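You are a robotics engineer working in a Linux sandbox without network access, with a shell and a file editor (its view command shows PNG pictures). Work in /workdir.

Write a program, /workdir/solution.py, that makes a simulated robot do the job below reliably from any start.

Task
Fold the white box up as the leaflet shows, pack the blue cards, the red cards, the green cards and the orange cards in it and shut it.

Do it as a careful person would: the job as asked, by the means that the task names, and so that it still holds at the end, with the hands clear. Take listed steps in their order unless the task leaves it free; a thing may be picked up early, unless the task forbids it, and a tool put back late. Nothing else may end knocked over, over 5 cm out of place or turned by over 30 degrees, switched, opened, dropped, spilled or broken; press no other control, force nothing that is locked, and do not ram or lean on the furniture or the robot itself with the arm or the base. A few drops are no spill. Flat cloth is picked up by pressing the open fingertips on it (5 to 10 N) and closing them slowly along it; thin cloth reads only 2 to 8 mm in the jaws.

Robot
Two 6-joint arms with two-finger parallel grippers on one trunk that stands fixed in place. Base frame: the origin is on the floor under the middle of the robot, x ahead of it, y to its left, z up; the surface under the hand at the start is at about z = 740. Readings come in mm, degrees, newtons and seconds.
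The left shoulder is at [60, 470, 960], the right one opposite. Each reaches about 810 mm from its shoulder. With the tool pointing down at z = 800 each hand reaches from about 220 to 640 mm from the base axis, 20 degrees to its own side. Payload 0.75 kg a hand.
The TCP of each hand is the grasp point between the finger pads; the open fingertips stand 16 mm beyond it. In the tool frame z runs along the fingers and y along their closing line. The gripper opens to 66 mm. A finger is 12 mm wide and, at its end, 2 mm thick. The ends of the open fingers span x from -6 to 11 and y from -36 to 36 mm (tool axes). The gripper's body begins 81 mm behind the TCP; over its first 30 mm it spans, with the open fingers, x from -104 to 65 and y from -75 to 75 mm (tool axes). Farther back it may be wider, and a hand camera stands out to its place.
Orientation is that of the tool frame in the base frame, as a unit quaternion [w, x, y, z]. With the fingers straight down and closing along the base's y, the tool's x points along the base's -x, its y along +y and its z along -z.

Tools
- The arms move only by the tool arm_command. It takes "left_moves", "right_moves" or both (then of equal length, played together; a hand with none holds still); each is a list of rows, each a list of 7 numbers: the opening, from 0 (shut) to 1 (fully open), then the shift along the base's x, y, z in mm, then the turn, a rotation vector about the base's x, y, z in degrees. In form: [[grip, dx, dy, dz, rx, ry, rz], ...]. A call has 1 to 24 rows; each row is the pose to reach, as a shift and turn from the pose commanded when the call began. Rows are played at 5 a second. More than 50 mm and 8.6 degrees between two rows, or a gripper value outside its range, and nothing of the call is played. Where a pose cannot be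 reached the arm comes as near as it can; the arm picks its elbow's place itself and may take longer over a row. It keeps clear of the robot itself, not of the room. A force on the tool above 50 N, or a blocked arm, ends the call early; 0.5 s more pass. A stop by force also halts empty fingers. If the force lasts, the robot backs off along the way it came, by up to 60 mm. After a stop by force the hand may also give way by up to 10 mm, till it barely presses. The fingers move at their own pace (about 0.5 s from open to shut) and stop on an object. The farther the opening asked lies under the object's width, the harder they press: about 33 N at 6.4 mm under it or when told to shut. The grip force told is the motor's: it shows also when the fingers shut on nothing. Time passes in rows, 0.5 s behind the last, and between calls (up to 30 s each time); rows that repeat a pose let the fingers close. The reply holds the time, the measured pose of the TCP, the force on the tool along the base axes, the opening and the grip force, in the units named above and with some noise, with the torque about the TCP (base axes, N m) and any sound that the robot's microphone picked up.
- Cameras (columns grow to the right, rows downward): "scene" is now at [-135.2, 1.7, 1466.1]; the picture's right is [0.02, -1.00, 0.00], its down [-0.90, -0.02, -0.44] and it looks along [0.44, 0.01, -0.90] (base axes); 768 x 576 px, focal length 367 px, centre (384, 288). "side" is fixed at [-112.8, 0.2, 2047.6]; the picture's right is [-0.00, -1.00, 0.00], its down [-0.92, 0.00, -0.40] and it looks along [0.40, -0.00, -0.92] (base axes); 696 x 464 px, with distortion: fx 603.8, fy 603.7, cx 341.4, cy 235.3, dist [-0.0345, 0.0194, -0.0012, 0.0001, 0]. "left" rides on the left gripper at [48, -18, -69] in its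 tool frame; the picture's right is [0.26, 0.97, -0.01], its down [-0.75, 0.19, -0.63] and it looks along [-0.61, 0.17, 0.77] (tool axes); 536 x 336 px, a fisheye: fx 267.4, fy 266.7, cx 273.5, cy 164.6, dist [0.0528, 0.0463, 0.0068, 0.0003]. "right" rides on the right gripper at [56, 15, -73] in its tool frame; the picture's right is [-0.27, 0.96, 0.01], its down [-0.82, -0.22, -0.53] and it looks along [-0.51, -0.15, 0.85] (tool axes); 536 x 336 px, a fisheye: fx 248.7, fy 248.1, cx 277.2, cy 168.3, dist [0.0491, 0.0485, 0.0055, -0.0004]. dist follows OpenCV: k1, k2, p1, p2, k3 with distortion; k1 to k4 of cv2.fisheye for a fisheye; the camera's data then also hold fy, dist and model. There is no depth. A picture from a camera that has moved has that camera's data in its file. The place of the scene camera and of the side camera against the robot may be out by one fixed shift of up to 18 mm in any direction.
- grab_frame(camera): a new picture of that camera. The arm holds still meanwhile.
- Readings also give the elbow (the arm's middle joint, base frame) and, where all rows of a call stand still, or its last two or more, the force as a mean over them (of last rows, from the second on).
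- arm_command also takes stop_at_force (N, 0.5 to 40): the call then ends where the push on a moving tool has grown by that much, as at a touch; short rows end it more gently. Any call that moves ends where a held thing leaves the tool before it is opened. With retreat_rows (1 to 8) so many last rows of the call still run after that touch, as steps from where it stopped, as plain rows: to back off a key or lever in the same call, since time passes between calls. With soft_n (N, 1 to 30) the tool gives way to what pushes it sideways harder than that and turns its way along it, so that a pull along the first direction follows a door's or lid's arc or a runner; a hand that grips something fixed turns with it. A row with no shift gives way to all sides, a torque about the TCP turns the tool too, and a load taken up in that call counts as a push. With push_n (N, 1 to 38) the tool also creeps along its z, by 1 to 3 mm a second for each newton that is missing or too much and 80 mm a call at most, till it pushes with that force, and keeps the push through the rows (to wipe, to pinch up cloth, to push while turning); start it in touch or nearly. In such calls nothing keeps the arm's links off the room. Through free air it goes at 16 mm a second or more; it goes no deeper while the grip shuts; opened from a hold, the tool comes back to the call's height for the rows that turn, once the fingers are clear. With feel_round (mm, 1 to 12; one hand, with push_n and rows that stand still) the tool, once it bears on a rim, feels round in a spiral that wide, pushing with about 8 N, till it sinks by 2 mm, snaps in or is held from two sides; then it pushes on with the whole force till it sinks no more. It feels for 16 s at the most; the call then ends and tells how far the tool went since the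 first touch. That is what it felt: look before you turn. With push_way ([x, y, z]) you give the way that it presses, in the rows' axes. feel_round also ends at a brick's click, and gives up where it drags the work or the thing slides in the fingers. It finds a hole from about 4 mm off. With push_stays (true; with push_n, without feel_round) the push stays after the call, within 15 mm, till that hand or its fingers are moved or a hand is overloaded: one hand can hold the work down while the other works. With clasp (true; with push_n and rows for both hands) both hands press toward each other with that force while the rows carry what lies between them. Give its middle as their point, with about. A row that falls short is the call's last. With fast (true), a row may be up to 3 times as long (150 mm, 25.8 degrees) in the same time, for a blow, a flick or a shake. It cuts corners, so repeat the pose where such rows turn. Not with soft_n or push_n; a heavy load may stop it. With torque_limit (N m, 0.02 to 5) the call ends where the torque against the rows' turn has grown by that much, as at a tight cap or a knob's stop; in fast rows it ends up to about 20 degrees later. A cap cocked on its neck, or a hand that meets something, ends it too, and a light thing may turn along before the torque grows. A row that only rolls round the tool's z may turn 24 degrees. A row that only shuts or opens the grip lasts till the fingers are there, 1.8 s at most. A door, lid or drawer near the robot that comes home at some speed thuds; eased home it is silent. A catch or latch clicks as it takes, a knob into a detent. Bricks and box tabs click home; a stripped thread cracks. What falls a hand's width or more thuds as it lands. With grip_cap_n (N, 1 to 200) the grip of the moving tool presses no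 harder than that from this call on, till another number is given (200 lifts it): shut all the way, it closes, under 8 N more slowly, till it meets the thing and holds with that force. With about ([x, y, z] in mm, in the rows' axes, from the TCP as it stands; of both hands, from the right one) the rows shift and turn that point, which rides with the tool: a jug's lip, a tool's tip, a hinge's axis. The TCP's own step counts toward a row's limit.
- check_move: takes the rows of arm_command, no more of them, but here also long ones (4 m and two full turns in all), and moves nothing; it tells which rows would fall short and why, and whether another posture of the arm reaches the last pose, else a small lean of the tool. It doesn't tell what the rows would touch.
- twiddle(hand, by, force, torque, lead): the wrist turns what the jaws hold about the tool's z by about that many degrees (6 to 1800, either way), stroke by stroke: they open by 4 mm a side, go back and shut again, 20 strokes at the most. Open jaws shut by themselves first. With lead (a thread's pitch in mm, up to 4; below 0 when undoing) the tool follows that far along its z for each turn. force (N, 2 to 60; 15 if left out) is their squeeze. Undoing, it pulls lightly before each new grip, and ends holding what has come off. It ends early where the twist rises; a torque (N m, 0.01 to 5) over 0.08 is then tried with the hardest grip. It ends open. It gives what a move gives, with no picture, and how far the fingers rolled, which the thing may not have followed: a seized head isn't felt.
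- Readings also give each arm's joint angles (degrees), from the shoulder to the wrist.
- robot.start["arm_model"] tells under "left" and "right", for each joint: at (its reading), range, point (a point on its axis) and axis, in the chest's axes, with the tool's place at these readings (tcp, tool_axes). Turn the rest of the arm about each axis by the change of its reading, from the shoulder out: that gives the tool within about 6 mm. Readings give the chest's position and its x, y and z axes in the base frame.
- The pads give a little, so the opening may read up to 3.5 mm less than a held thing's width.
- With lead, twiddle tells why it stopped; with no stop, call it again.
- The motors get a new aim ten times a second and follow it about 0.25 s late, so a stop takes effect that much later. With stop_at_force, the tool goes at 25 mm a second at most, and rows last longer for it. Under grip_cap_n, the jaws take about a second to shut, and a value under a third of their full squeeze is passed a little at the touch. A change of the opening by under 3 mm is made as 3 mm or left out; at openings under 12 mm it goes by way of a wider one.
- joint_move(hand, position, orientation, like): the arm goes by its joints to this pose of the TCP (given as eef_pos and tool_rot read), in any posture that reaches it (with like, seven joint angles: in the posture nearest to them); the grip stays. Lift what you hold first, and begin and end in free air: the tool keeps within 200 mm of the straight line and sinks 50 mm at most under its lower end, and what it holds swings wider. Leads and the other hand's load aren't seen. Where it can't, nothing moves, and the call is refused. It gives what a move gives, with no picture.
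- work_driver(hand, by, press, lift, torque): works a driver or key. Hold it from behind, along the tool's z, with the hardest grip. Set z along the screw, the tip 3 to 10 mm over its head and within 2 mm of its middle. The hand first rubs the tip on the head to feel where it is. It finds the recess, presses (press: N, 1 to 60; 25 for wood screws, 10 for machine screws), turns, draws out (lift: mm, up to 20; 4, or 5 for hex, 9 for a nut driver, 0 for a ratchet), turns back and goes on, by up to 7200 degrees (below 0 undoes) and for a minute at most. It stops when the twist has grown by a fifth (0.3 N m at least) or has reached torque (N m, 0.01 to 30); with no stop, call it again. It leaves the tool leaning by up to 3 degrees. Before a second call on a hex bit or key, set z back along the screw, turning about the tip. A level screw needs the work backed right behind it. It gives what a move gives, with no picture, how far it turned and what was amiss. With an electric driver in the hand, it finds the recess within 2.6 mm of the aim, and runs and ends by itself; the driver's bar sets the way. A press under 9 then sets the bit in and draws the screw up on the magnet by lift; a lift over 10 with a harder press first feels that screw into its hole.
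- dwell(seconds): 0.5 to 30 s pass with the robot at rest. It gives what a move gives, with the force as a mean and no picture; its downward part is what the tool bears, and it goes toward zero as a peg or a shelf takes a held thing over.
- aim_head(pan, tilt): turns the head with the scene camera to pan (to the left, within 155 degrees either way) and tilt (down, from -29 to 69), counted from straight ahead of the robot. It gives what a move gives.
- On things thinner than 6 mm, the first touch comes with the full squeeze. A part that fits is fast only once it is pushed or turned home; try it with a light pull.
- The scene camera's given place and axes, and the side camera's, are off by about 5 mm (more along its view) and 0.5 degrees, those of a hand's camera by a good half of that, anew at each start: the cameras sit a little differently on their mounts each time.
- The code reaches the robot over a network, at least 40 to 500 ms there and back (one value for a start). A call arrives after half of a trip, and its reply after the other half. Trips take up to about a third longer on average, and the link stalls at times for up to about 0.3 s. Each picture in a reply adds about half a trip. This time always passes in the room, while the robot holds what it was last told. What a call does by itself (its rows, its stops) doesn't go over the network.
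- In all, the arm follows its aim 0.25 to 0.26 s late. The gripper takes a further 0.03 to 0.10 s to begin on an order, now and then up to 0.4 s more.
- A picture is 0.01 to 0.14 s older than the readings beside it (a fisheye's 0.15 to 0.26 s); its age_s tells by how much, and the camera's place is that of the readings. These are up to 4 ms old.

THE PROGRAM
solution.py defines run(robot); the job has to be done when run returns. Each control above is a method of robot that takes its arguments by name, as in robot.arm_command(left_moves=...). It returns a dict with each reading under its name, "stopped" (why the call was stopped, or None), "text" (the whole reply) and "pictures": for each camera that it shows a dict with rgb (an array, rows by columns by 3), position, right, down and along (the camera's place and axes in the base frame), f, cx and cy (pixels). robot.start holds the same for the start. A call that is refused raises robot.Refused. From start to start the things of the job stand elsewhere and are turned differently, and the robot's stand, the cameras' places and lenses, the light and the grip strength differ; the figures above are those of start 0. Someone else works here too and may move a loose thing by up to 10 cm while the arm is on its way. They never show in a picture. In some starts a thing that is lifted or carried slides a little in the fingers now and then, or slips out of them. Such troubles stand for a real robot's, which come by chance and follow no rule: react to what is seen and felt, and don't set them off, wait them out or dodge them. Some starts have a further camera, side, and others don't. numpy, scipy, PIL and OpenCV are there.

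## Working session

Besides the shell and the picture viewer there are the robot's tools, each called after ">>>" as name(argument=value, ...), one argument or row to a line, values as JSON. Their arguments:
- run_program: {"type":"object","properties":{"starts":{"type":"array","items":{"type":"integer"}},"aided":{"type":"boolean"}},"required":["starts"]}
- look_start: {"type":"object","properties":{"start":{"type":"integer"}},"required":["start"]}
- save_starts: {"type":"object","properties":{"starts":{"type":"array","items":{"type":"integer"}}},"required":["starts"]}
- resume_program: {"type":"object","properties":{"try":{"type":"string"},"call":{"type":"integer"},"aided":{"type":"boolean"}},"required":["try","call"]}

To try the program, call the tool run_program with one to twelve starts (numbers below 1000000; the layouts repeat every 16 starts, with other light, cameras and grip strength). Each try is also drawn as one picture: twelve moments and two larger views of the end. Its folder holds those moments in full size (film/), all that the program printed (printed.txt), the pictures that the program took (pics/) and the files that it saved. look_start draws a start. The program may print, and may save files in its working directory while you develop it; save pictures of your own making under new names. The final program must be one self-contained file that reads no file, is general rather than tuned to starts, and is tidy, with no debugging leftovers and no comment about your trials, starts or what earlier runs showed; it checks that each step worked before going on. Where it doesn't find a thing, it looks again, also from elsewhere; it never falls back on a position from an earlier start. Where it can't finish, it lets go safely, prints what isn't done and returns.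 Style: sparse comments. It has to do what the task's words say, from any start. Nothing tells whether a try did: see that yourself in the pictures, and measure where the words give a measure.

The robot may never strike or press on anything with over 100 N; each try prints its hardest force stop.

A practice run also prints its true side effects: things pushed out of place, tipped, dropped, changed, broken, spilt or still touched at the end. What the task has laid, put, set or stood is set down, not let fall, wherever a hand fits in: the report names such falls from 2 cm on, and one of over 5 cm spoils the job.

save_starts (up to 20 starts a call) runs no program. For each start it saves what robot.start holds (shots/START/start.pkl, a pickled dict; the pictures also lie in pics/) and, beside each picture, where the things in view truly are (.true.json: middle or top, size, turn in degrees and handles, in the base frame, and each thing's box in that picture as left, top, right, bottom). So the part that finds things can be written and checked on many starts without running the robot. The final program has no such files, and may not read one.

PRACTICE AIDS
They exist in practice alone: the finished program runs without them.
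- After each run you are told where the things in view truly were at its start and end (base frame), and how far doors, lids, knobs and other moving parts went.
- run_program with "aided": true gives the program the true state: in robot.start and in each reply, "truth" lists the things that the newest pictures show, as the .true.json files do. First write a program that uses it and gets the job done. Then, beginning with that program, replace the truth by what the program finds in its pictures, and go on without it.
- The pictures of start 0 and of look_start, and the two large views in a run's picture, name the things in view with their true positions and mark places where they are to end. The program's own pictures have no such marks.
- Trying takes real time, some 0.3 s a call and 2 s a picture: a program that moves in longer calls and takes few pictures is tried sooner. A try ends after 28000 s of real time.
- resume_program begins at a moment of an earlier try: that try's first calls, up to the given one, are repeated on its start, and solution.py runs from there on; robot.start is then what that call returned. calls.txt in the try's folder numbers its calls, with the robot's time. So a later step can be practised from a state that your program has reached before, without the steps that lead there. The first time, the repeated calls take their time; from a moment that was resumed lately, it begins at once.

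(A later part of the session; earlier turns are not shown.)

>>> run_program(
  starts=[208,76,78,80,82,84,87,89],
  aided=true,
)

```text
start 208: the program ran to its end; ended at 1839 s after 818 calls; force stops 0; side effects: none; picture: runs/086_start208/film.png
truly, at the start (base frame, mm): white box middle [396.0, -119.0, 742.0], turned -13.0 degrees; blue cards middle [296.0, -354.0, 750.0], turned 15.0 degrees; white box inside top [396.0, -117.0, 743.0], turned -13.0 degrees; red cards middle [373.0, 264.0, 750.0], turned -36.0 degrees; green cards middle [515.0, -391.0, 750.0], turned -160.0 degrees; orange cards middle [445.0, 348.0, 750.0], turned 169.0 degrees; white box left lid wing middle [327.0, 114.0, 742.0], turned to 0.0 degrees (shut 90.0, open 0.0); white box inner wall middle [358.0, -276.0, 742.0], turned to -0.0 degrees (shut 90.0, open 0.0); white box wall top middle [365.0, -250.0, 742.0], turned to -0.0 degrees (shut 90.0, open 0.0); white box right front ear middle [498.0, -254.0, 742.0], turned to -0.0 degrees (shut 90.0, open 0.0); white box front wall middle [371.0, -222.0, 742.0], turned to -0.0 degrees (shut 90.0, open 0.0); white box lid middle [444.0, 83.0, 742.0], turned to 0.0 degrees (shut 90.0, open 0.0); white box left back ear middle [293.0, 14.0, 742.0], turned to 0.0 degrees (shut 90.0, open 0.0); white box lid flap middle [466.0, 177.0, 742.0], turned to 0.0 degrees (shut 90.0, open 0.0); white box back wall middle [420.0, -16.0, 742.0], turned to -0.0 degrees (shut 90.0, open 0.0); white box right side middle [523.0, -149.0, 742.0], turned to 0.0 degrees (shut 90.0, open 0.0)
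truly, at the end (base frame, mm): white box middle [404.0, -36.0, 742.0], turned -2.0 degrees; blue cards middle [361.0, -29.0, 753.0], turned -92.0 degrees; white box inside top [404.0, -34.0, 743.0], turned -2.0 degrees; red cards middle [444.0, -31.0, 753.0], turned 89.0 degrees; green cards middle [444.0, -30.0, 772.0], turned 88.0 degrees; orange cards middle [362.0, -33.0, 772.0], turned -92.0 degrees; white box left front ear middle [324.0, -112.0, 767.0], turned to 89.6 degrees (shut 90.0, open 0.0); white box wall top middle [401.0, -115.0, 792.0], turned to 78.7 degrees (shut 90.0, open 0.0); white box front wall middle [401.0, -118.0, 767.0], turned to 89.5 degrees (shut 90.0, open 0.0); white box inner wall middle [401.0, -111.0, 768.0], turned to 100.3 degrees (shut 90.0, open 0.0); white box lid flap middle [402.0, -106.0, 768.0], turned to 86.7 degrees (shut 90.0, open 0.0); white box left back ear middle [327.0, 44.0, 767.0], turned to 90.0 degrees (shut 90.0, open 0.0); white box right front ear middle [479.0, -117.0, 767.0], turned to 89.6 degrees (shut 90.0, open 0.0); white box left side middle [297.0, -33.0, 767.0], turned to 89.4 degrees (shut 90.0, open 0.0); white box left lid wing middle [302.0, -29.0, 771.0], turned to 91.2 degrees (shut 90.0, open 0.0); white box back wall middle [406.0, 46.0, 767.0], turned to 87.9 degrees (shut 90.0, open 0.0)
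truly, parts that move: white box left lid wing turns from 90 (shut) to 0 (open) degrees: 0 at the start, 0 to 172 on the way, 91.2 at the end; white box inner wall turns from 90 (shut) to 0 (open) degrees: -0 at the start, -0 to 125.9 on the way, 100.3 at the end; white box wall top turns from 90 (shut) to 0 (open) degrees: -0 at the start, -0 to 157.1 on the way, 78.7 at the end; white box right front ear turns from 90 (shut) to 0 (open) degrees: -0 at the start, -0.2 to 172 on the way, 89.6 at the end; white box front wall turns from 90 (shut) to 0 (open) degrees: -0 at the start, -0 to 91.5 on the way, 89.5 at the end; white box lid turns from 90 (shut) to 0 (open) degrees: 0 at the start, -4 to 93.1 on the way, 93.1 at the end; white box left back ear turns from 90 (shut) to 0 (open) degrees: 0 at the start, -11.2 to 172 on the way, 90 at the end; white box lid flap turns from 90 (shut) to 0 (open) degrees: 0 at the start, 0 to 120.8 on the way, 86.7 at the end
packing the orange cards: a finger landed on the orange cards
DONE

start 76: the program ran to its end; ended at 1309 s after 598 calls; force stops 0; side effects: none; picture: runs/086_start76/film.png
truly, at the start (base frame, mm): white box middle [401.0, -1.0, 742.0], turned 7.0 degrees; blue cards middle [533.0, 395.0, 749.0], turned 81.0 degrees; white box inside top [401.0, 0.0, 743.0], turned 7.0 degrees; red cards middle [432.0, -282.0, 749.0], turned 125.0 degrees; green cards middle [311.0, 410.0, 749.0], turned -127.0 degrees; orange cards middle [641.0, -221.0, 749.0], turned -64.0 degrees; white box lid middle [374.0, 204.0, 742.0], turned to 0.0 degrees (shut 90.0, open 0.0); white box lid flap middle [362.0, 300.0, 742.0], turned to 0.0 degrees (shut 90.0, open 0.0); white box left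 lid wing middle [254.0, 192.0, 742.0], turned to 0.0 degrees (shut 90.0, open 0.0); white box back wall middle [387.0, 104.0, 742.0], turned to -0.0 degrees (shut 90.0, open 0.0); white box left front ear middle [285.0, -125.0, 742.0], turned to -0.0 degrees (shut 90.0, open 0.0); white box front wall middle [415.0, -107.0, 742.0], turned to -0.0 degrees (shut 90.0, open 0.0); white box right lid wing middle [494.0, 223.0, 742.0], turned to 0.0 degrees (shut 90.0, open 0.0); white box wall top middle [418.0, -135.0, 742.0], turned to -0.0 degrees (shut 90.0, open 0.0); white box left side middle [271.0, -18.0, 742.0], turned to 0.0 degrees (shut 90.0, open 0.0); white box inner wall middle [422.0, -162.0, 742.0], turned to -0.0 degrees (shut 90.0, open 0.0)
truly, at the end (base frame, mm): white box middle [403.0, -31.0, 742.0], turned 0.0 degrees; blue cards middle [361.0, -21.0, 752.0], turned 90.0 degrees; white box inside top [403.0, -29.0, 743.0], turned 0.0 degrees; red cards middle [440.0, -26.0, 752.0], turned -89.0 degrees; green cards middle [438.0, -22.0, 769.0], turned -90.0 degrees; orange cards middle [360.0, -23.0, 769.0], turned 90.0 degrees; white box left front ear middle [326.0, -110.0, 766.0], turned to 89.6 degrees (shut 90.0, open 0.0); white box wall top middle [403.0, -109.0, 791.0], turned to 85.8 degrees (shut 90.0, open 0.0); white box front wall middle [403.0, -112.0, 766.0], turned to 89.4 degrees (shut 90.0, open 0.0); white box inner wall middle [403.0, -105.0, 767.0], turned to 93.3 degrees (shut 90.0, open 0.0); white box lid flap middle [403.0, -101.0, 768.0], turned to 86.2 degrees (shut 90.0, open 0.0); white box left back ear middle [323.0, 47.0, 766.0], turned to 89.6 degrees (shut 90.0, open 0.0); white box right front ear middle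 [481.0, -108.0, 766.0], turned to 89.6 degrees (shut 90.0, open 0.0); white box left side middle [296.0, -31.0, 766.0], turned to 89.4 degrees (shut 90.0, open 0.0); white box left lid wing middle [301.0, -27.0, 770.0], turned to 91.6 degrees (shut 90.0, open 0.0); white box back wall middle [402.0, 52.0, 766.0], turned to 87.5 degrees (shut 90.0, open 0.0)
truly, parts that move: white box lid turns from 90 (shut) to 0 (open) degrees: 0 at the start, -0.9 to 93.5 on the way, 93.5 at the end; white box lid flap turns from 90 (shut) to 0 (open) degrees: 0 at the start, 0 to 120.2 on the way, 86.2 at the end; white box left lid wing turns from 90 (shut) to 0 (open) degrees: 0 at the start, 0 to 172 on the way, 91.6 at the end; white box back wall turns from 90 (shut) to 0 (open) degrees: -0 at the start, -0.6 to 90.6 on the way, 87.5 at the end; white box left front ear turns from 90 (shut) to 0 (open) degrees: -0 at the start, -9 to 172 on the way, 89.6 at the end; white box front wall turns from 90 (shut) to 0 (open) degrees: -0 at the start, -0.1 to 91.5 on the way, 89.4 at the end; white box right lid wing turns from 90 (shut) to 0 (open) degrees: 0 at the start, 0 to 172 on the way, 90.9 at the end; white box wall top turns from 90 (shut) to 0 (open) degrees: -0 at the start, -0 to 155.1 on the way, 85.8 at the end
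laying the box ready: the red cards are not between the fingers
DONE

start 78: the program ran to its end; ended at 1211 s after 543 calls; force stops 0; side effects: none; picture: runs/086_start78/film.png
truly, at the start (base frame, mm): white box middle [425.0, -101.0, 748.0], turned -5.0 degrees; blue cards middle [399.0, 328.0, 757.0], turned 85.0 degrees; white box inside top [425.0, -100.0, 750.0], turned -5.0 degrees; red cards middle [622.0, 289.0, 757.0], turned -141.0 degrees; green cards middle [274.0, -397.0, 757.0], turned -91.0 degrees; orange cards middle [496.0, -389.0, 757.0], turned 33.0 degrees; white box left lid wing middle [325.0, 119.0, 748.0], turned to 0.0 degrees (shut 90.0, open 0.0); white box left back ear middle [305.0, 16.0, 748.0], turned to 0.0 degrees (shut 90.0, open 0.0); white box lid middle [445.0, 105.0, 748.0], turned to 0.0 degrees (shut 90.0, open 0.0); white box back wall middle [435.0, 4.0, 748.0], turned to -0.0 degrees (shut 90.0, open 0.0); white box lid flap middle [454.0, 201.0, 748.0], turned to 0.0 degrees (shut 90.0, open 0.0); white box left side middle [295.0, -89.0, 748.0], turned to 0.0 degrees (shut 90.0, open 0.0); white box left front ear middle [285.0, -196.0, 748.0], turned to -0.0 degrees (shut 90.0, open 0.0); white box right lid wing middle [565.0, 97.0, 748.0], turned to 0.0 degrees (shut 90.0, open 0.0); white box front wall middle [415.0, -207.0, 748.0], turned to -0.0 degrees (shut 90.0, open 0.0); white box wall top middle [413.0, -235.0, 748.0], turned to -0.0 degrees (shut 90.0, open 0.0)
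truly, at the end (base frame, mm): white box middle [403.0, -27.0, 748.0], turned 0.0 degrees; blue cards middle [361.0, -20.0, 760.0], turned 89.0 degrees; white box inside top [403.0, -25.0, 750.0], turned 0.0 degrees; red cards middle [443.0, -19.0, 760.0], turned 89.0 degrees; green cards middle [440.0, -22.0, 779.0], turned 90.0 degrees; orange cards middle [362.0, -21.0, 779.0], turned -91.0 degrees; white box left front ear middle [325.0, -105.0, 773.0], turned to 89.6 degrees (shut 90.0, open 0.0); white box wall top middle [403.0, -105.0, 798.0], turned to 87.5 degrees (shut 90.0, open 0.0); white box front wall middle [403.0, -109.0, 773.0], turned to 89.4 degrees (shut 90.0, open 0.0); white box inner wall middle [403.0, -102.0, 774.0], turned to 91.6 degrees (shut 90.0, open 0.0); white box lid flap middle [403.0, -97.0, 773.0], turned to 85.9 degrees (shut 90.0, open 0.0); white box left back ear middle [325.0, 52.0, 773.0], turned to 89.4 degrees (shut 90.0, open 0.0); white box right front ear middle [480.0, -106.0, 773.0], turned to 89.6 degrees (shut 90.0, open 0.0); white box left side middle [297.0, -26.0, 773.0], turned to 89.5 degrees (shut 90.0, open 0.0); white box left lid wing middle [302.0, -22.0, 777.0], turned to 92.1 degrees (shut 90.0, open 0.0); white box back wall middle [404.0, 56.0, 773.0], turned to 87.6 degrees (shut 90.0, open 0.0)
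truly, parts that move: white box left lid wing turns from 90 (shut) to 0 (open) degrees: 0 at the start, 0 to 172 on the way, 92.1 at the end; white box left back ear turns from 90 (shut) to 0 (open) degrees: 0 at the start, -8.4 to 172 on the way, 89.4 at the end; white box lid turns from 90 (shut) to 0 (open) degrees: 0 at the start, -3.5 to 93.9 on the way, 93.9 at the end; white box back wall turns from 90 (shut) to 0 (open) degrees: -0 at the start, -1.5 to 90.6 on the way, 87.6 at the end; white box lid flap turns from 90 (shut) to 0 (open) degrees: 0 at the start, 0 to 123.6 on the way, 85.9 at the end; white box left side turns from 90 (shut) to 0 (open) degrees: 0 at the start, 0 to 139.8 on the way, 89.5 at the end; white box left front ear turns from 90 (shut) to 0 (open) degrees: -0 at the start, -8.4 to 172 on the way, 89.6 at the end; white box right lid wing turns from 90 (shut) to 0 (open) degrees: 0 at the start, 0 to 172 on the way, 90.8 at the end
folding the far wing: the near side slipped off the fingers
DONE

start 80: the program ran to its end; ended at 1278 s after 570 calls; force stops 0; side effects: none; picture: runs/086_start80/film.png
truly, at the start (base frame, mm): white box middle [393.0, -179.0, 742.0], turned -14.0 degrees; blue cards middle [280.0, -396.0, 749.0], turned 16.0 degrees; white box inside top [393.0, -177.0, 743.0], turned -14.0 degrees; red cards middle [353.0, 328.0, 749.0], turned -11.0 degrees; green cards middle [486.0, -410.0, 749.0], turned -116.0 degrees; orange cards middle [485.0, 311.0, 749.0], turned -164.0 degrees; white box left lid wing middle [325.0, 54.0, 742.0], turned to 0.0 degrees (shut 90.0, open 0.0); white box lid middle [442.0, 23.0, 742.0], turned to 0.0 degrees (shut 90.0, open 0.0); white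 box left back ear middle [291.0, -45.0, 742.0], turned to 0.0 degrees (shut 90.0, open 0.0); white box front wall middle [367.0, -282.0, 742.0], turned to -0.0 degrees (shut 90.0, open 0.0); white box wall top middle [361.0, -309.0, 742.0], turned to -0.0 degrees (shut 90.0, open 0.0); white box back wall middle [418.0, -75.0, 742.0], turned to -0.0 degrees (shut 90.0, open 0.0); white box lid flap middle [465.0, 116.0, 742.0], turned to 0.0 degrees (shut 90.0, open 0.0); white box left side middle [265.0, -148.0, 742.0], turned to 0.0 degrees (shut 90.0, open 0.0); white box inner wall middle [354.0, -336.0, 742.0], turned to -0.0 degrees (shut 90.0, open 0.0); white box left front ear middle [240.0, -252.0, 742.0], turned to -0.0 degrees (shut 90.0, open 0.0)
truly, at the end (base frame, mm): white box middle [402.0, -28.0, 742.0], turned -1.0 degrees; blue cards middle [362.0, -24.0, 752.0], turned -91.0 degrees; white box inside top [402.0, -26.0, 743.0], turned -1.0 degrees; red cards middle [440.0, -20.0, 752.0], turned 89.0 degrees; green cards middle [441.0, -25.0, 770.0], turned 89.0 degrees; orange cards middle [360.0, -19.0, 770.0], turned -92.0 degrees; white box left front ear middle [323.0, -105.0, 767.0], turned to 89.6 degrees (shut 90.0, open 0.0); white box wall top middle [401.0, -107.0, 791.0], turned to 87.9 degrees (shut 90.0, open 0.0); white box front wall middle [401.0, -110.0, 767.0], turned to 89.4 degrees (shut 90.0, open 0.0); white box inner wall middle [401.0, -103.0, 767.0], turned to 91.3 degrees (shut 90.0, open 0.0); white box lid flap middle [401.0, -98.0, 769.0], turned to 86.5 degrees (shut 90.0, open 0.0); white box left back ear middle [324.0, 51.0, 767.0], turned to 89.5 degrees (shut 90.0, open 0.0); white box back wall middle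 [403.0, 55.0, 767.0], turned to 87.5 degrees (shut 90.0, open 0.0); white box left side middle [295.0, -27.0, 767.0], turned to 89.3 degrees (shut 90.0, open 0.0); white box left lid wing middle [300.0, -22.0, 771.0], turned to 90.9 degrees (shut 90.0, open 0.0)
truly, parts that move: white box left lid wing turns from 90 (shut) to 0 (open) degrees: 0 at the start, 0 to 172 on the way, 90.9 at the end; white box lid turns from 90 (shut) to 0 (open) degrees: 0 at the start, -1.5 to 93.2 on the way, 93.2 at the end; white box left back ear turns from 90 (shut) to 0 (open) degrees: 0 at the start, -15.5 to 172 on the way, 89.5 at the end; white box front wall turns from 90 (shut) to 0 (open) degrees: -0 at the start, -0 to 91.5 on the way, 89.4 at the end; white box wall top turns from 90 (shut) to 0 (open) degrees: -0 at the start, -0 to 157.8 on the way, 87.9 at the end; white box back wall turns from 90 (shut) to 0 (open) degrees: -0 at the start, -0.4 to 90.6 on the way, 87.5 at the end; white box lid flap turns from 90 (shut) to 0 (open) degrees: 0 at the start, 0 to 121.4 on the way, 86.5 at the end; white box left side turns from 90 (shut) to 0 (open) degrees: 0 at the start, 0 to 139.1 on the way, 89.3 at the end
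DONE

start 82: the program ran to its end; ended at 1102 s after 516 calls; force stops 0; side effects: none; picture: runs/086_start82/film.png
truly, at the start (base frame, mm): white box middle [397.0, -72.0, 749.0], turned 14.0 degrees; blue cards middle [385.0, -375.0, 757.0], turned 126.0 degrees; white box inside top [397.0, -70.0, 750.0], turned 14.0 degrees; red cards middle [650.0, -229.0, 757.0], turned 118.0 degrees; green cards middle [271.0, 359.0, 757.0], turned -46.0 degrees; orange cards middle [431.0, 387.0, 757.0], turned -110.0 degrees; white box left front ear middle [296.0, -208.0, 749.0], turned to -0.0 degrees (shut 90.0, open 0.0); white box wall top middle [430.0, -202.0, 749.0], turned to -0.0 degrees (shut 90.0, open 0.0); white box front wall middle [423.0, -175.0, 749.0], turned to -0.0 degrees (shut 90.0, open 0.0); white box inner wall middle [437.0, -229.0, 749.0], turned to -0.0 degrees (shut 90.0, open 0.0); white box lid middle [346.0, 129.0, 749.0], turned to 0.0 degrees (shut 90.0, open 0.0); white box back wall middle [371.0, 31.0, 749.0], turned to -0.0 degrees (shut 90.0, open 0.0); white box left lid wing middle [228.0, 102.0, 749.0], turned to 0.0 degrees (shut 90.0, open 0.0); white box lid flap middle [322.0, 222.0, 749.0], turned to 0.0 degrees (shut 90.0, open 0.0); white box left side middle [270.0, -104.0, 749.0], turned to 0.0 degrees (shut 90.0, open 0.0); white box right lid wing middle [462.0, 162.0, 749.0], turned to 0.0 degrees (shut 90.0, open 0.0)
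truly, at the end (base frame, mm): white box middle [403.0, -25.0, 749.0], turned -1.0 degrees; blue cards middle [360.0, -20.0, 760.0], turned 90.0 degrees; white box inside top [403.0, -23.0, 750.0], turned -1.0 degrees; red cards middle [443.0, -22.0, 760.0], turned -91.0 degrees; green cards middle [441.0, -17.0, 778.0], turned 89.0 degrees; orange cards middle [361.0, -17.0, 778.0], turned -92.0 degrees; white box left front ear middle [325.0, -102.0, 774.0], turned to 89.6 degrees (shut 90.0, open 0.0); white box wall top middle [402.0, -103.0, 798.0], turned to 85.0 degrees (shut 90.0, open 0.0); white box front wall middle [402.0, -107.0, 774.0], turned to 89.4 degrees (shut 90.0, open 0.0); white box inner wall middle [402.0, -100.0, 774.0], turned to 94.2 degrees (shut 90.0, open 0.0); white box lid flap middle [402.0, -95.0, 775.0], turned to 86.7 degrees (shut 90.0, open 0.0); white box left back ear middle [326.0, 55.0, 774.0], turned to 90.6 degrees (shut 90.0, open 0.0); white box right front ear middle [480.0, -105.0, 774.0], turned to 89.6 degrees (shut 90.0, open 0.0); white box back wall middle [405.0, 58.0, 774.0], turned to 88.2 degrees (shut 90.0, open 0.0); white box left side middle [297.0, -23.0, 774.0], turned to 89.4 degrees (shut 90.0, open 0.0); white box left lid wing middle [302.0, -19.0, 777.0], turned to 90.8 degrees (shut 90.0, open 0.0)
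truly, parts that move: white box left front ear turns from 90 (shut) to 0 (open) degrees: -0 at the start, -8.7 to 172 on the way, 89.6 at the end; white box wall top turns from 90 (shut) to 0 (open) degrees: -0 at the start, -0 to 153.1 on the way, 85 at the end; white box front wall turns from 90 (shut) to 0 (open) degrees: -0 at the start, -0 to 91.5 on the way, 89.4 at the end; white box inner wall turns from 90 (shut) to 0 (open) degrees: -0 at the start, -0 to 109.4 on the way, 94.2 at the end; white box lid turns from 90 (shut) to 0 (open) degrees: 0 at the start, -3.2 to 93 on the way, 93 at the end; white box back wall turns from 90 (shut) to 0 (open) degrees: -0 at the start, -0.9 to 90.6 on the way, 88.2 at the end; white box left lid wing turns from 90 (shut) to 0 (open) degrees: 0 at the start, 0 to 172 on the way, 90.8 at the end; white box lid flap turns from 90 (shut) to 0 (open) degrees: 0 at the start, 0 to 125.1 on the way, 86.7 at the end
DONE

start 84: the program ran to its end; ended at 1173 s after 570 calls; force stops 0; side effects: none; picture: runs/086_start84/film.png
truly, at the start (base frame, mm): white box middle [426.0, 64.0, 740.0], turned 176.0 degrees; blue cards middle [304.0, -374.0, 748.0], turned 161.0 degrees; white box inside top [426.0, 63.0, 742.0], turned 176.0 degrees; red cards middle [570.0, 404.0, 748.0], turned -108.0 degrees; green cards middle [307.0, 354.0, 748.0], turned -109.0 degrees; orange cards middle [437.0, -316.0, 748.0], turned -20.0 degrees; white box right front ear middle [303.0, 181.0, 740.0], turned to -0.0 degrees (shut 90.0, open 0.0); white box right side middle [295.0, 73.0, 740.0], turned to 0.0 degrees (shut 90.0, open 0.0); white box right back ear middle [288.0, -32.0, 740.0], turned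 to 0.0 degrees (shut 90.0, open 0.0); white box front wall middle [434.0, 170.0, 740.0], turned to -0.0 degrees (shut 90.0, open 0.0); white box right lid wing middle [291.0, -137.0, 740.0], turned to 0.0 degrees (shut 90.0, open 0.0); white box wall top middle [435.0, 198.0, 740.0], turned to -0.0 degrees (shut 90.0, open 0.0); white box inner wall middle [437.0, 225.0, 740.0], turned to -0.0 degrees (shut 90.0, open 0.0); white box back wall middle [419.0, -42.0, 740.0], turned to -0.0 degrees (shut 90.0, open 0.0); white box lid middle [412.0, -143.0, 740.0], turned to 0.0 degrees (shut 90.0, open 0.0); white box lid flap middle [405.0, -239.0, 740.0], turned to 0.0 degrees (shut 90.0, open 0.0)
truly, at the end (base frame, mm): white box middle [399.0, 28.0, 740.0], turned -180.0 degrees; blue cards middle [354.0, 16.0, 751.0], turned 91.0 degrees; white box inside top [399.0, 27.0, 742.0], turned -180.0 degrees; red cards middle [439.0, 23.0, 751.0], turned 91.0 degrees; green cards middle [439.0, 25.0, 768.0], turned -90.0 degrees; orange cards middle [352.0, 19.0, 768.0], turned -90.0 degrees; white box right front ear middle [321.0, 107.0, 765.0], turned to 89.6 degrees (shut 90.0, open 0.0); white box wall top middle [399.0, 107.0, 789.0], turned to 88.8 degrees (shut 90.0, open 0.0); white box front wall middle [399.0, 110.0, 765.0], turned to 89.4 degrees (shut 90.0, open 0.0); white box inner wall middle [399.0, 103.0, 765.0], turned to 90.4 degrees (shut 90.0, open 0.0); white box lid flap middle [399.0, 99.0, 765.0], turned to 85.7 degrees (shut 90.0, open 0.0); white box right back ear middle [320.0, -50.0, 765.0], turned to 89.4 degrees (shut 90.0, open 0.0); white box left front ear middle [476.0, 107.0, 765.0], turned to 89.6 degrees (shut 90.0, open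 0.0); white box right side middle [292.0, 28.0, 765.0], turned to 89.5 degrees (shut 90.0, open 0.0); white box back wall middle [399.0, -54.0, 765.0], turned to 87.5 degrees (shut 90.0, open 0.0); white box right lid wing middle [298.0, 24.0, 768.0], turned to 91.6 degrees (shut 90.0, open 0.0)
truly, parts that move: white box right front ear turns from 90 (shut) to 0 (open) degrees: -0 at the start, -8.8 to 172 on the way, 89.6 at the end; white box right side turns from 90 (shut) to 0 (open) degrees: 0 at the start, 0 to 139.7 on the way, 89.5 at the end; white box right back ear turns from 90 (shut) to 0 (open) degrees: 0 at the start, -11.4 to 172 on the way, 89.4 at the end; white box front wall turns from 90 (shut) to 0 (open) degrees: -0 at the start, -0 to 91.5 on the way, 89.4 at the end; white box right lid wing turns from 90 (shut) to 0 (open) degrees: 0 at the start, 0 to 172 on the way, 91.6 at the end; white box wall top turns from 90 (shut) to 0 (open) degrees: -0 at the start, -0 to 156.8 on the way, 88.8 at the end; white box inner wall turns from 90 (shut) to 0 (open) degrees: -0 at the start, -0 to 105.8 on the way, 90.4 at the end; white box back wall turns from 90 (shut) to 0 (open) degrees: -0 at the start, -6 to 90.5 on the way, 87.5 at the end
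raising the front wall: the green cards are not between the fingers
DONE

start 87: the program ran to its end; ended at 1148 s after 580 calls; force stops 0; side effects: none; picture: runs/086_start87/film.png
truly, at the start (base frame, mm): white box middle [490.0, -18.0, 747.0], turned -3.0 degrees; blue cards middle [533.0, 363.0, 755.0], turned 50.0 degrees; white box inside top [490.0, -16.0, 748.0], turned -3.0 degrees; red cards middle [523.0, -344.0, 755.0], turned -115.0 degrees; green cards middle [405.0, 371.0, 755.0], turned -165.0 degrees; orange cards middle [331.0, -349.0, 755.0], turned 101.0 degrees; white box left front ear middle [354.0, -119.0, 747.0], turned to -0.0 degrees (shut 90.0, open 0.0); white box left side middle [359.0, -11.0, 747.0], turned to 0.0 degrees (shut 90.0, open 0.0); white box left back ear middle [365.0, 94.0, 747.0], turned to 0.0 degrees (shut 90.0, open 0.0); white box left lid wing middle [380.0, 198.0, 747.0], turned to 0.0 degrees (shut 90.0, open 0.0); white box front wall middle [485.0, -124.0, 747.0], turned to -0.0 degrees (shut 90.0, open 0.0); white box wall top middle [483.0, -152.0, 747.0], turned to -0.0 degrees (shut 90.0, open 0.0); white box inner wall middle [482.0, -179.0, 747.0], turned to -0.0 degrees (shut 90.0, open 0.0); white box lid middle [500.0, 189.0, 747.0], turned to 0.0 degrees (shut 90.0, open 0.0); white box back wall middle [495.0, 88.0, 747.0], turned to -0.0 degrees (shut 90.0, open 0.0); white box lid flap middle [505.0, 286.0, 747.0], turned to 0.0 degrees (shut 90.0, open 0.0)
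truly, at the end (base frame, mm): white box middle [410.0, -30.0, 747.0], turned -1.0 degrees; blue cards middle [370.0, -21.0, 758.0], turned -91.0 degrees; white box inside top [410.0, -28.0, 748.0], turned -1.0 degrees; red cards middle [449.0, -20.0, 758.0], turned -91.0 degrees; green cards middle [451.0, -24.0, 776.0], turned -91.0 degrees; orange cards middle [369.0, -23.0, 776.0], turned -92.0 degrees; white box left front ear middle [331.0, -108.0, 772.0], turned to 89.6 degrees (shut 90.0, open 0.0); white box wall top middle [409.0, -108.0, 796.0], turned to 88.3 degrees (shut 90.0, open 0.0); white box front wall middle [409.0, -112.0, 772.0], turned to 89.4 degrees (shut 90.0, open 0.0); white box inner wall middle [409.0, -105.0, 772.0], turned to 90.9 degrees (shut 90.0, open 0.0); white box lid flap middle [409.0, -100.0, 774.0], turned to 86.4 degrees (shut 90.0, open 0.0); white box left back ear middle [331.0, 49.0, 772.0], turned to 89.5 degrees (shut 90.0, open 0.0); white box right front ear middle [486.0, -109.0, 772.0], turned to 89.6 degrees (shut 90.0, open 0.0); white box left side middle [303.0, -29.0, 772.0], turned to 89.3 degrees (shut 90.0, open 0.0); white box left lid wing middle [308.0, -25.0, 776.0], turned to 90.0 degrees (shut 90.0, open 0.0); white box back wall middle [410.0, 53.0, 772.0], turned to 87.5 degrees (shut 90.0, open 0.0)
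truly, parts that move: white box left front ear turns from 90 (shut) to 0 (open) degrees: -0 at the start, -12.8 to 172 on the way, 89.6 at the end; white box left side turns from 90 (shut) to 0 (open) degrees: 0 at the start, 0 to 141 on the way, 89.3 at the end; white box left back ear turns from 90 (shut) to 0 (open) degrees: 0 at the start, -12.8 to 172 on the way, 89.5 at the end; white box left lid wing turns from 90 (shut) to 0 (open) degrees: 0 at the start, 0 to 172 on the way, 90 at the end; white box front wall turns from 90 (shut) to 0 (open) degrees: -0 at the start, -0 to 91.6 on the way, 89.4 at the end; white box wall top turns from 90 (shut) to 0 (open) degrees: -0 at the start, -0 to 157.6 on the way, 88.3 at the end; white box inner wall turns from 90 (shut) to 0 (open) degrees: -0 at the start, -0 to 112.1 on the way, 90.9 at the end; white box lid turns from 90 (shut) to 0 (open) degrees: 0 at the start, -3.6 to 93.2 on the way, 93.2 at the end
DONE

start 89: the program ran to its end; ended at 1211 s after 601 calls; force stops 0; side effects: none; picture: runs/086_start89/film.png
truly, at the start (base frame, mm): white box middle [420.0, -64.0, 745.0], turned -14.0 degrees; blue cards middle [456.0, -349.0, 752.0], turned -167.0 degrees; white box inside top [420.0, -62.0, 746.0], turned -14.0 degrees; red cards middle [527.0, 320.0, 752.0], turned -91.0 degrees; green cards middle [413.0, 316.0, 752.0], turned -129.0 degrees; orange cards middle [293.0, -338.0, 752.0], turned -112.0 degrees; white box left back ear middle [319.0, 71.0, 745.0], turned to 0.0 degrees (shut 90.0, open 0.0); white box left lid wing middle [355.0, 170.0, 745.0], turned to 0.0 degrees (shut 90.0, open 0.0); white box back wall middle [446.0, 39.0, 745.0], turned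 to -0.0 degrees (shut 90.0, open 0.0); white box inner wall middle [380.0, -220.0, 745.0], turned to -0.0 degrees (shut 90.0, open 0.0); white box lid middle [471.0, 137.0, 745.0], turned to 0.0 degrees (shut 90.0, open 0.0); white box wall top middle [387.0, -194.0, 745.0], turned to -0.0 degrees (shut 90.0, open 0.0); white box left side middle [293.0, -31.0, 745.0], turned to 0.0 degrees (shut 90.0, open 0.0); white box front wall middle [394.0, -167.0, 745.0], turned to -0.0 degrees (shut 90.0, open 0.0); white box left front ear middle [267.0, -136.0, 745.0], turned to -0.0 degrees (shut 90.0, open 0.0); white box lid flap middle [495.0, 231.0, 745.0], turned to 0.0 degrees (shut 90.0, open 0.0)
truly, at the end (base frame, mm): white box middle [399.0, -24.0, 745.0], turned -1.0 degrees; blue cards middle [360.0, -18.0, 755.0], turned 89.0 degrees; white box inside top [399.0, -23.0, 746.0], turned -1.0 degrees; red cards middle [442.0, -18.0, 755.0], turned 90.0 degrees; green cards middle [439.0, -15.0, 772.0], turned -91.0 degrees; orange cards middle [359.0, -18.0, 772.0], turned 89.0 degrees; white box left front ear middle [321.0, -102.0, 770.0], turned to 89.6 degrees (shut 90.0, open 0.0); white box wall top middle [398.0, -103.0, 794.0], turned to 84.5 degrees (shut 90.0, open 0.0); white box front wall middle [398.0, -106.0, 770.0], turned to 89.4 degrees (shut 90.0, open 0.0); white box inner wall middle [398.0, -99.0, 771.0], turned to 94.7 degrees (shut 90.0, open 0.0); white box lid flap middle [398.0, -95.0, 772.0], turned to 86.7 degrees (shut 90.0, open 0.0); white box left back ear middle [321.0, 55.0, 770.0], turned to 89.8 degrees (shut 90.0, open 0.0); white box right front ear middle [476.0, -104.0, 770.0], turned to 89.6 degrees (shut 90.0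, open 0.0); white box back wall middle [401.0, 58.0, 770.0], turned to 87.7 degrees (shut 90.0, open 0.0); white box left side middle [293.0, -23.0, 770.0], turned to 89.3 degrees (shut 90.0, open 0.0); white box left lid wing middle [298.0, -19.0, 774.0], turned to 90.3 degrees (shut 90.0, open 0.0)
truly, parts that move: white box left back ear turns from 90 (shut) to 0 (open) degrees: 0 at the start, -9 to 172 on the way, 89.8 at the end; white box left lid wing turns from 90 (shut) to 0 (open) degrees: 0 at the start, 0 to 172 on the way, 90.3 at the end; white box back wall turns from 90 (shut) to 0 (open) degrees: -0 at the start, -9.8 to 90.5 on the way, 87.7 at the end; white box inner wall turns from 90 (shut) to 0 (open) degrees: -0 at the start, -0 to 111.8 on the way, 94.7 at the end; white box lid turns from 90 (shut) to 0 (open) degrees: 0 at the start, -4.1 to 93 on the way, 93 at the end; white box wall top turns from 90 (shut) to 0 (open) degrees: -0 at the start, -0.1 to 157.6 on the way, 84.5 at the end; white box left side turns from 90 (shut) to 0 (open) degrees: 0 at the start, 0 to 140.2 on the way, 89.3 at the end; white box front wall turns from 90 (shut) to 0 (open) degrees: -0 at the start, -0 to 91.6 on the way, 89.4 at the end
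DONE
```

```bash
cd /workdir; R=086 W=130 ./lg 'TROUBLE|AGAIN|Trace|DONE|Unfin'; grep -E "inspect|down|grasp|set |adjust|sights|table" runs/086_start208/log.txt | cut -c1-210 | tail -44
```

```text
## runs/086_start208 17:04
341 AGAIN locking the inner wall
395 AGAIN locking the inner wall
437 AGAIN locking the inner wall
491 AGAIN locking the inner wall
729 TROUBLE packing the orange cards a finger landed on the orange cards | 
733 AGAIN packing the orange cards
818 DONE
## runs/086_start76 17:04
46 TROUBLE laying the box ready the red cards are not between the fingers | 
48 AGAIN laying the box ready
598 DONE
## runs/086_start78 17:04
321 TROUBLE folding the far wing the near side slipped off the fingers | 
330 AGAIN folding the far wing
543 DONE
## runs/086_start80 17:04
570 DONE
## runs/086_start82 17:04
516 DONE
## runs/086_start84 17:04
213 TROUBLE raising the front wall the green cards are not between the fingers | 
222 AGAIN raising the front wall
570 DONE
## runs/086_start87 17:04
580 DONE
## runs/086_start89 17:04
601 DONE
18 sights right 7 [ 0.4  1.7 -4.5]
33 sights left 7 [-2.6  0.7  1.7]
34 adjust [ 11.3  11.2 -24.4   0.4  -0.4   0.4   0.3   0.7  -0.9  -2.1   2.3  -0.2  -0.   -0.    0.    1.    0.8  -1.   -0.2  -0.5   3.1   0.1   0.    0.1] [0.6 0.5 0.5 0.4 0.7 0.3]
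34 table [  0. 220.] [ 396.  -114.4  739.9] err 0.0 0.0 y-0.2 | 
36 grasp blue 15.0 0.0 5
38 inspect 273 b(5 -2 0 0) s1.8
42 down (-39 -251 4) d(1 1 0) F(-1 1 3) g66.0 | 
49 set (-36 -271 4) d(0 0 0) F(1 -2 17) g55.8 | 
52 grasp red -35.0 0.0 5
54 inspect 235 r(-1 -2 -1 -1) s1.6
58 down (-113 367 6) d(-2 1 -1) F(-1 1 2) g66.0 | 
64 set (-184 435 6) d(-4 1 -1) F(-1 0 7) g55.8 | 
643 grasp blue 0.0 -90.7 10
645 inspect 285 b(5 -2 0 -1) s1.9
650 down (-101 -344 5) d(0 2 1) F(-2 -1 2) g66.0 | 
657 set (-43 5 7) d(-3 -2 -2) F(-3 -2 4) g55.8 | 
663 grasp red 0.0 89.3 25
665 inspect 195 r(-3 -3 -1 -1) s1.1
671 down (-90 376 10) d(3 -1 1) F(-2 1 2) g64.0 | 
678 set (40 5 11) d(0 2 1) F(0 -1 4) g55.9 | 
684 grasp green 20.0 -90.7 10
686 inspect 241 g(5 2 0 -1) s1.7
691 down (120 -358 5) d(0 -1 1) F(-5 -1 2) g63.8 | 
698 set (39 7 27) d(-1 0 0) F(3 1 7) g55.8 | 
704 grasp orange -10.0 89.3 20
706 inspect 165 o(-3 9 0 -4) s1.2
709 grasp orange -10.0 89.3 20
711 inspect 167 o(-3 10 0 -4) s1.2
711 grasp orange -11.0 89.3 20
713 inspect 166 o(-3 10 0 -4) s1.2
719 down (37 387 22) d(5 -3 13) F(-8 4 21) g63.4 | 
724 down (34 392 22) d(2 0 13) F(-11 4 22) g63.8 | 
729 down (34 386 22) d(3 -1 13) F(-11 5 24) g63.4 | 
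735 grasp orange -10.0 89.3 20
737 inspect 162 o(-3 9 1 -4) s1.2
740 grasp orange -10.0 89.3 20
742 inspect 165 o(-4 10 1 -5) s1.2
742 grasp orange -10.0 89.3 20
744 inspect 172 o(-3 -2 0 -1) s1.3
750 down (36 377 11) d(3 -1 2) F(-4 1 2) g63.9 | 
756 set (-41 2 32) d(-1 -2 3) F(-1 5 12) g55.8 | 
```

```bash
cd /workdir && ls && wc -l src/*
```

```text
build
dev
dry
final_085.py
lg
m
mkexp
mont.py
old
pics
runs
shots
smoke
solution.py
src
src_064
src_067
src_069
src_070
src_079
src_081
src_084
start0
sub.py
tr
  259 src/a_core.py
  379 src/b_vision.py
  149 src/b_y_packs.py
   89 src/c_rig.py
  464 src/d_job.py
  542 src/e_steps.py
 1882 total
```

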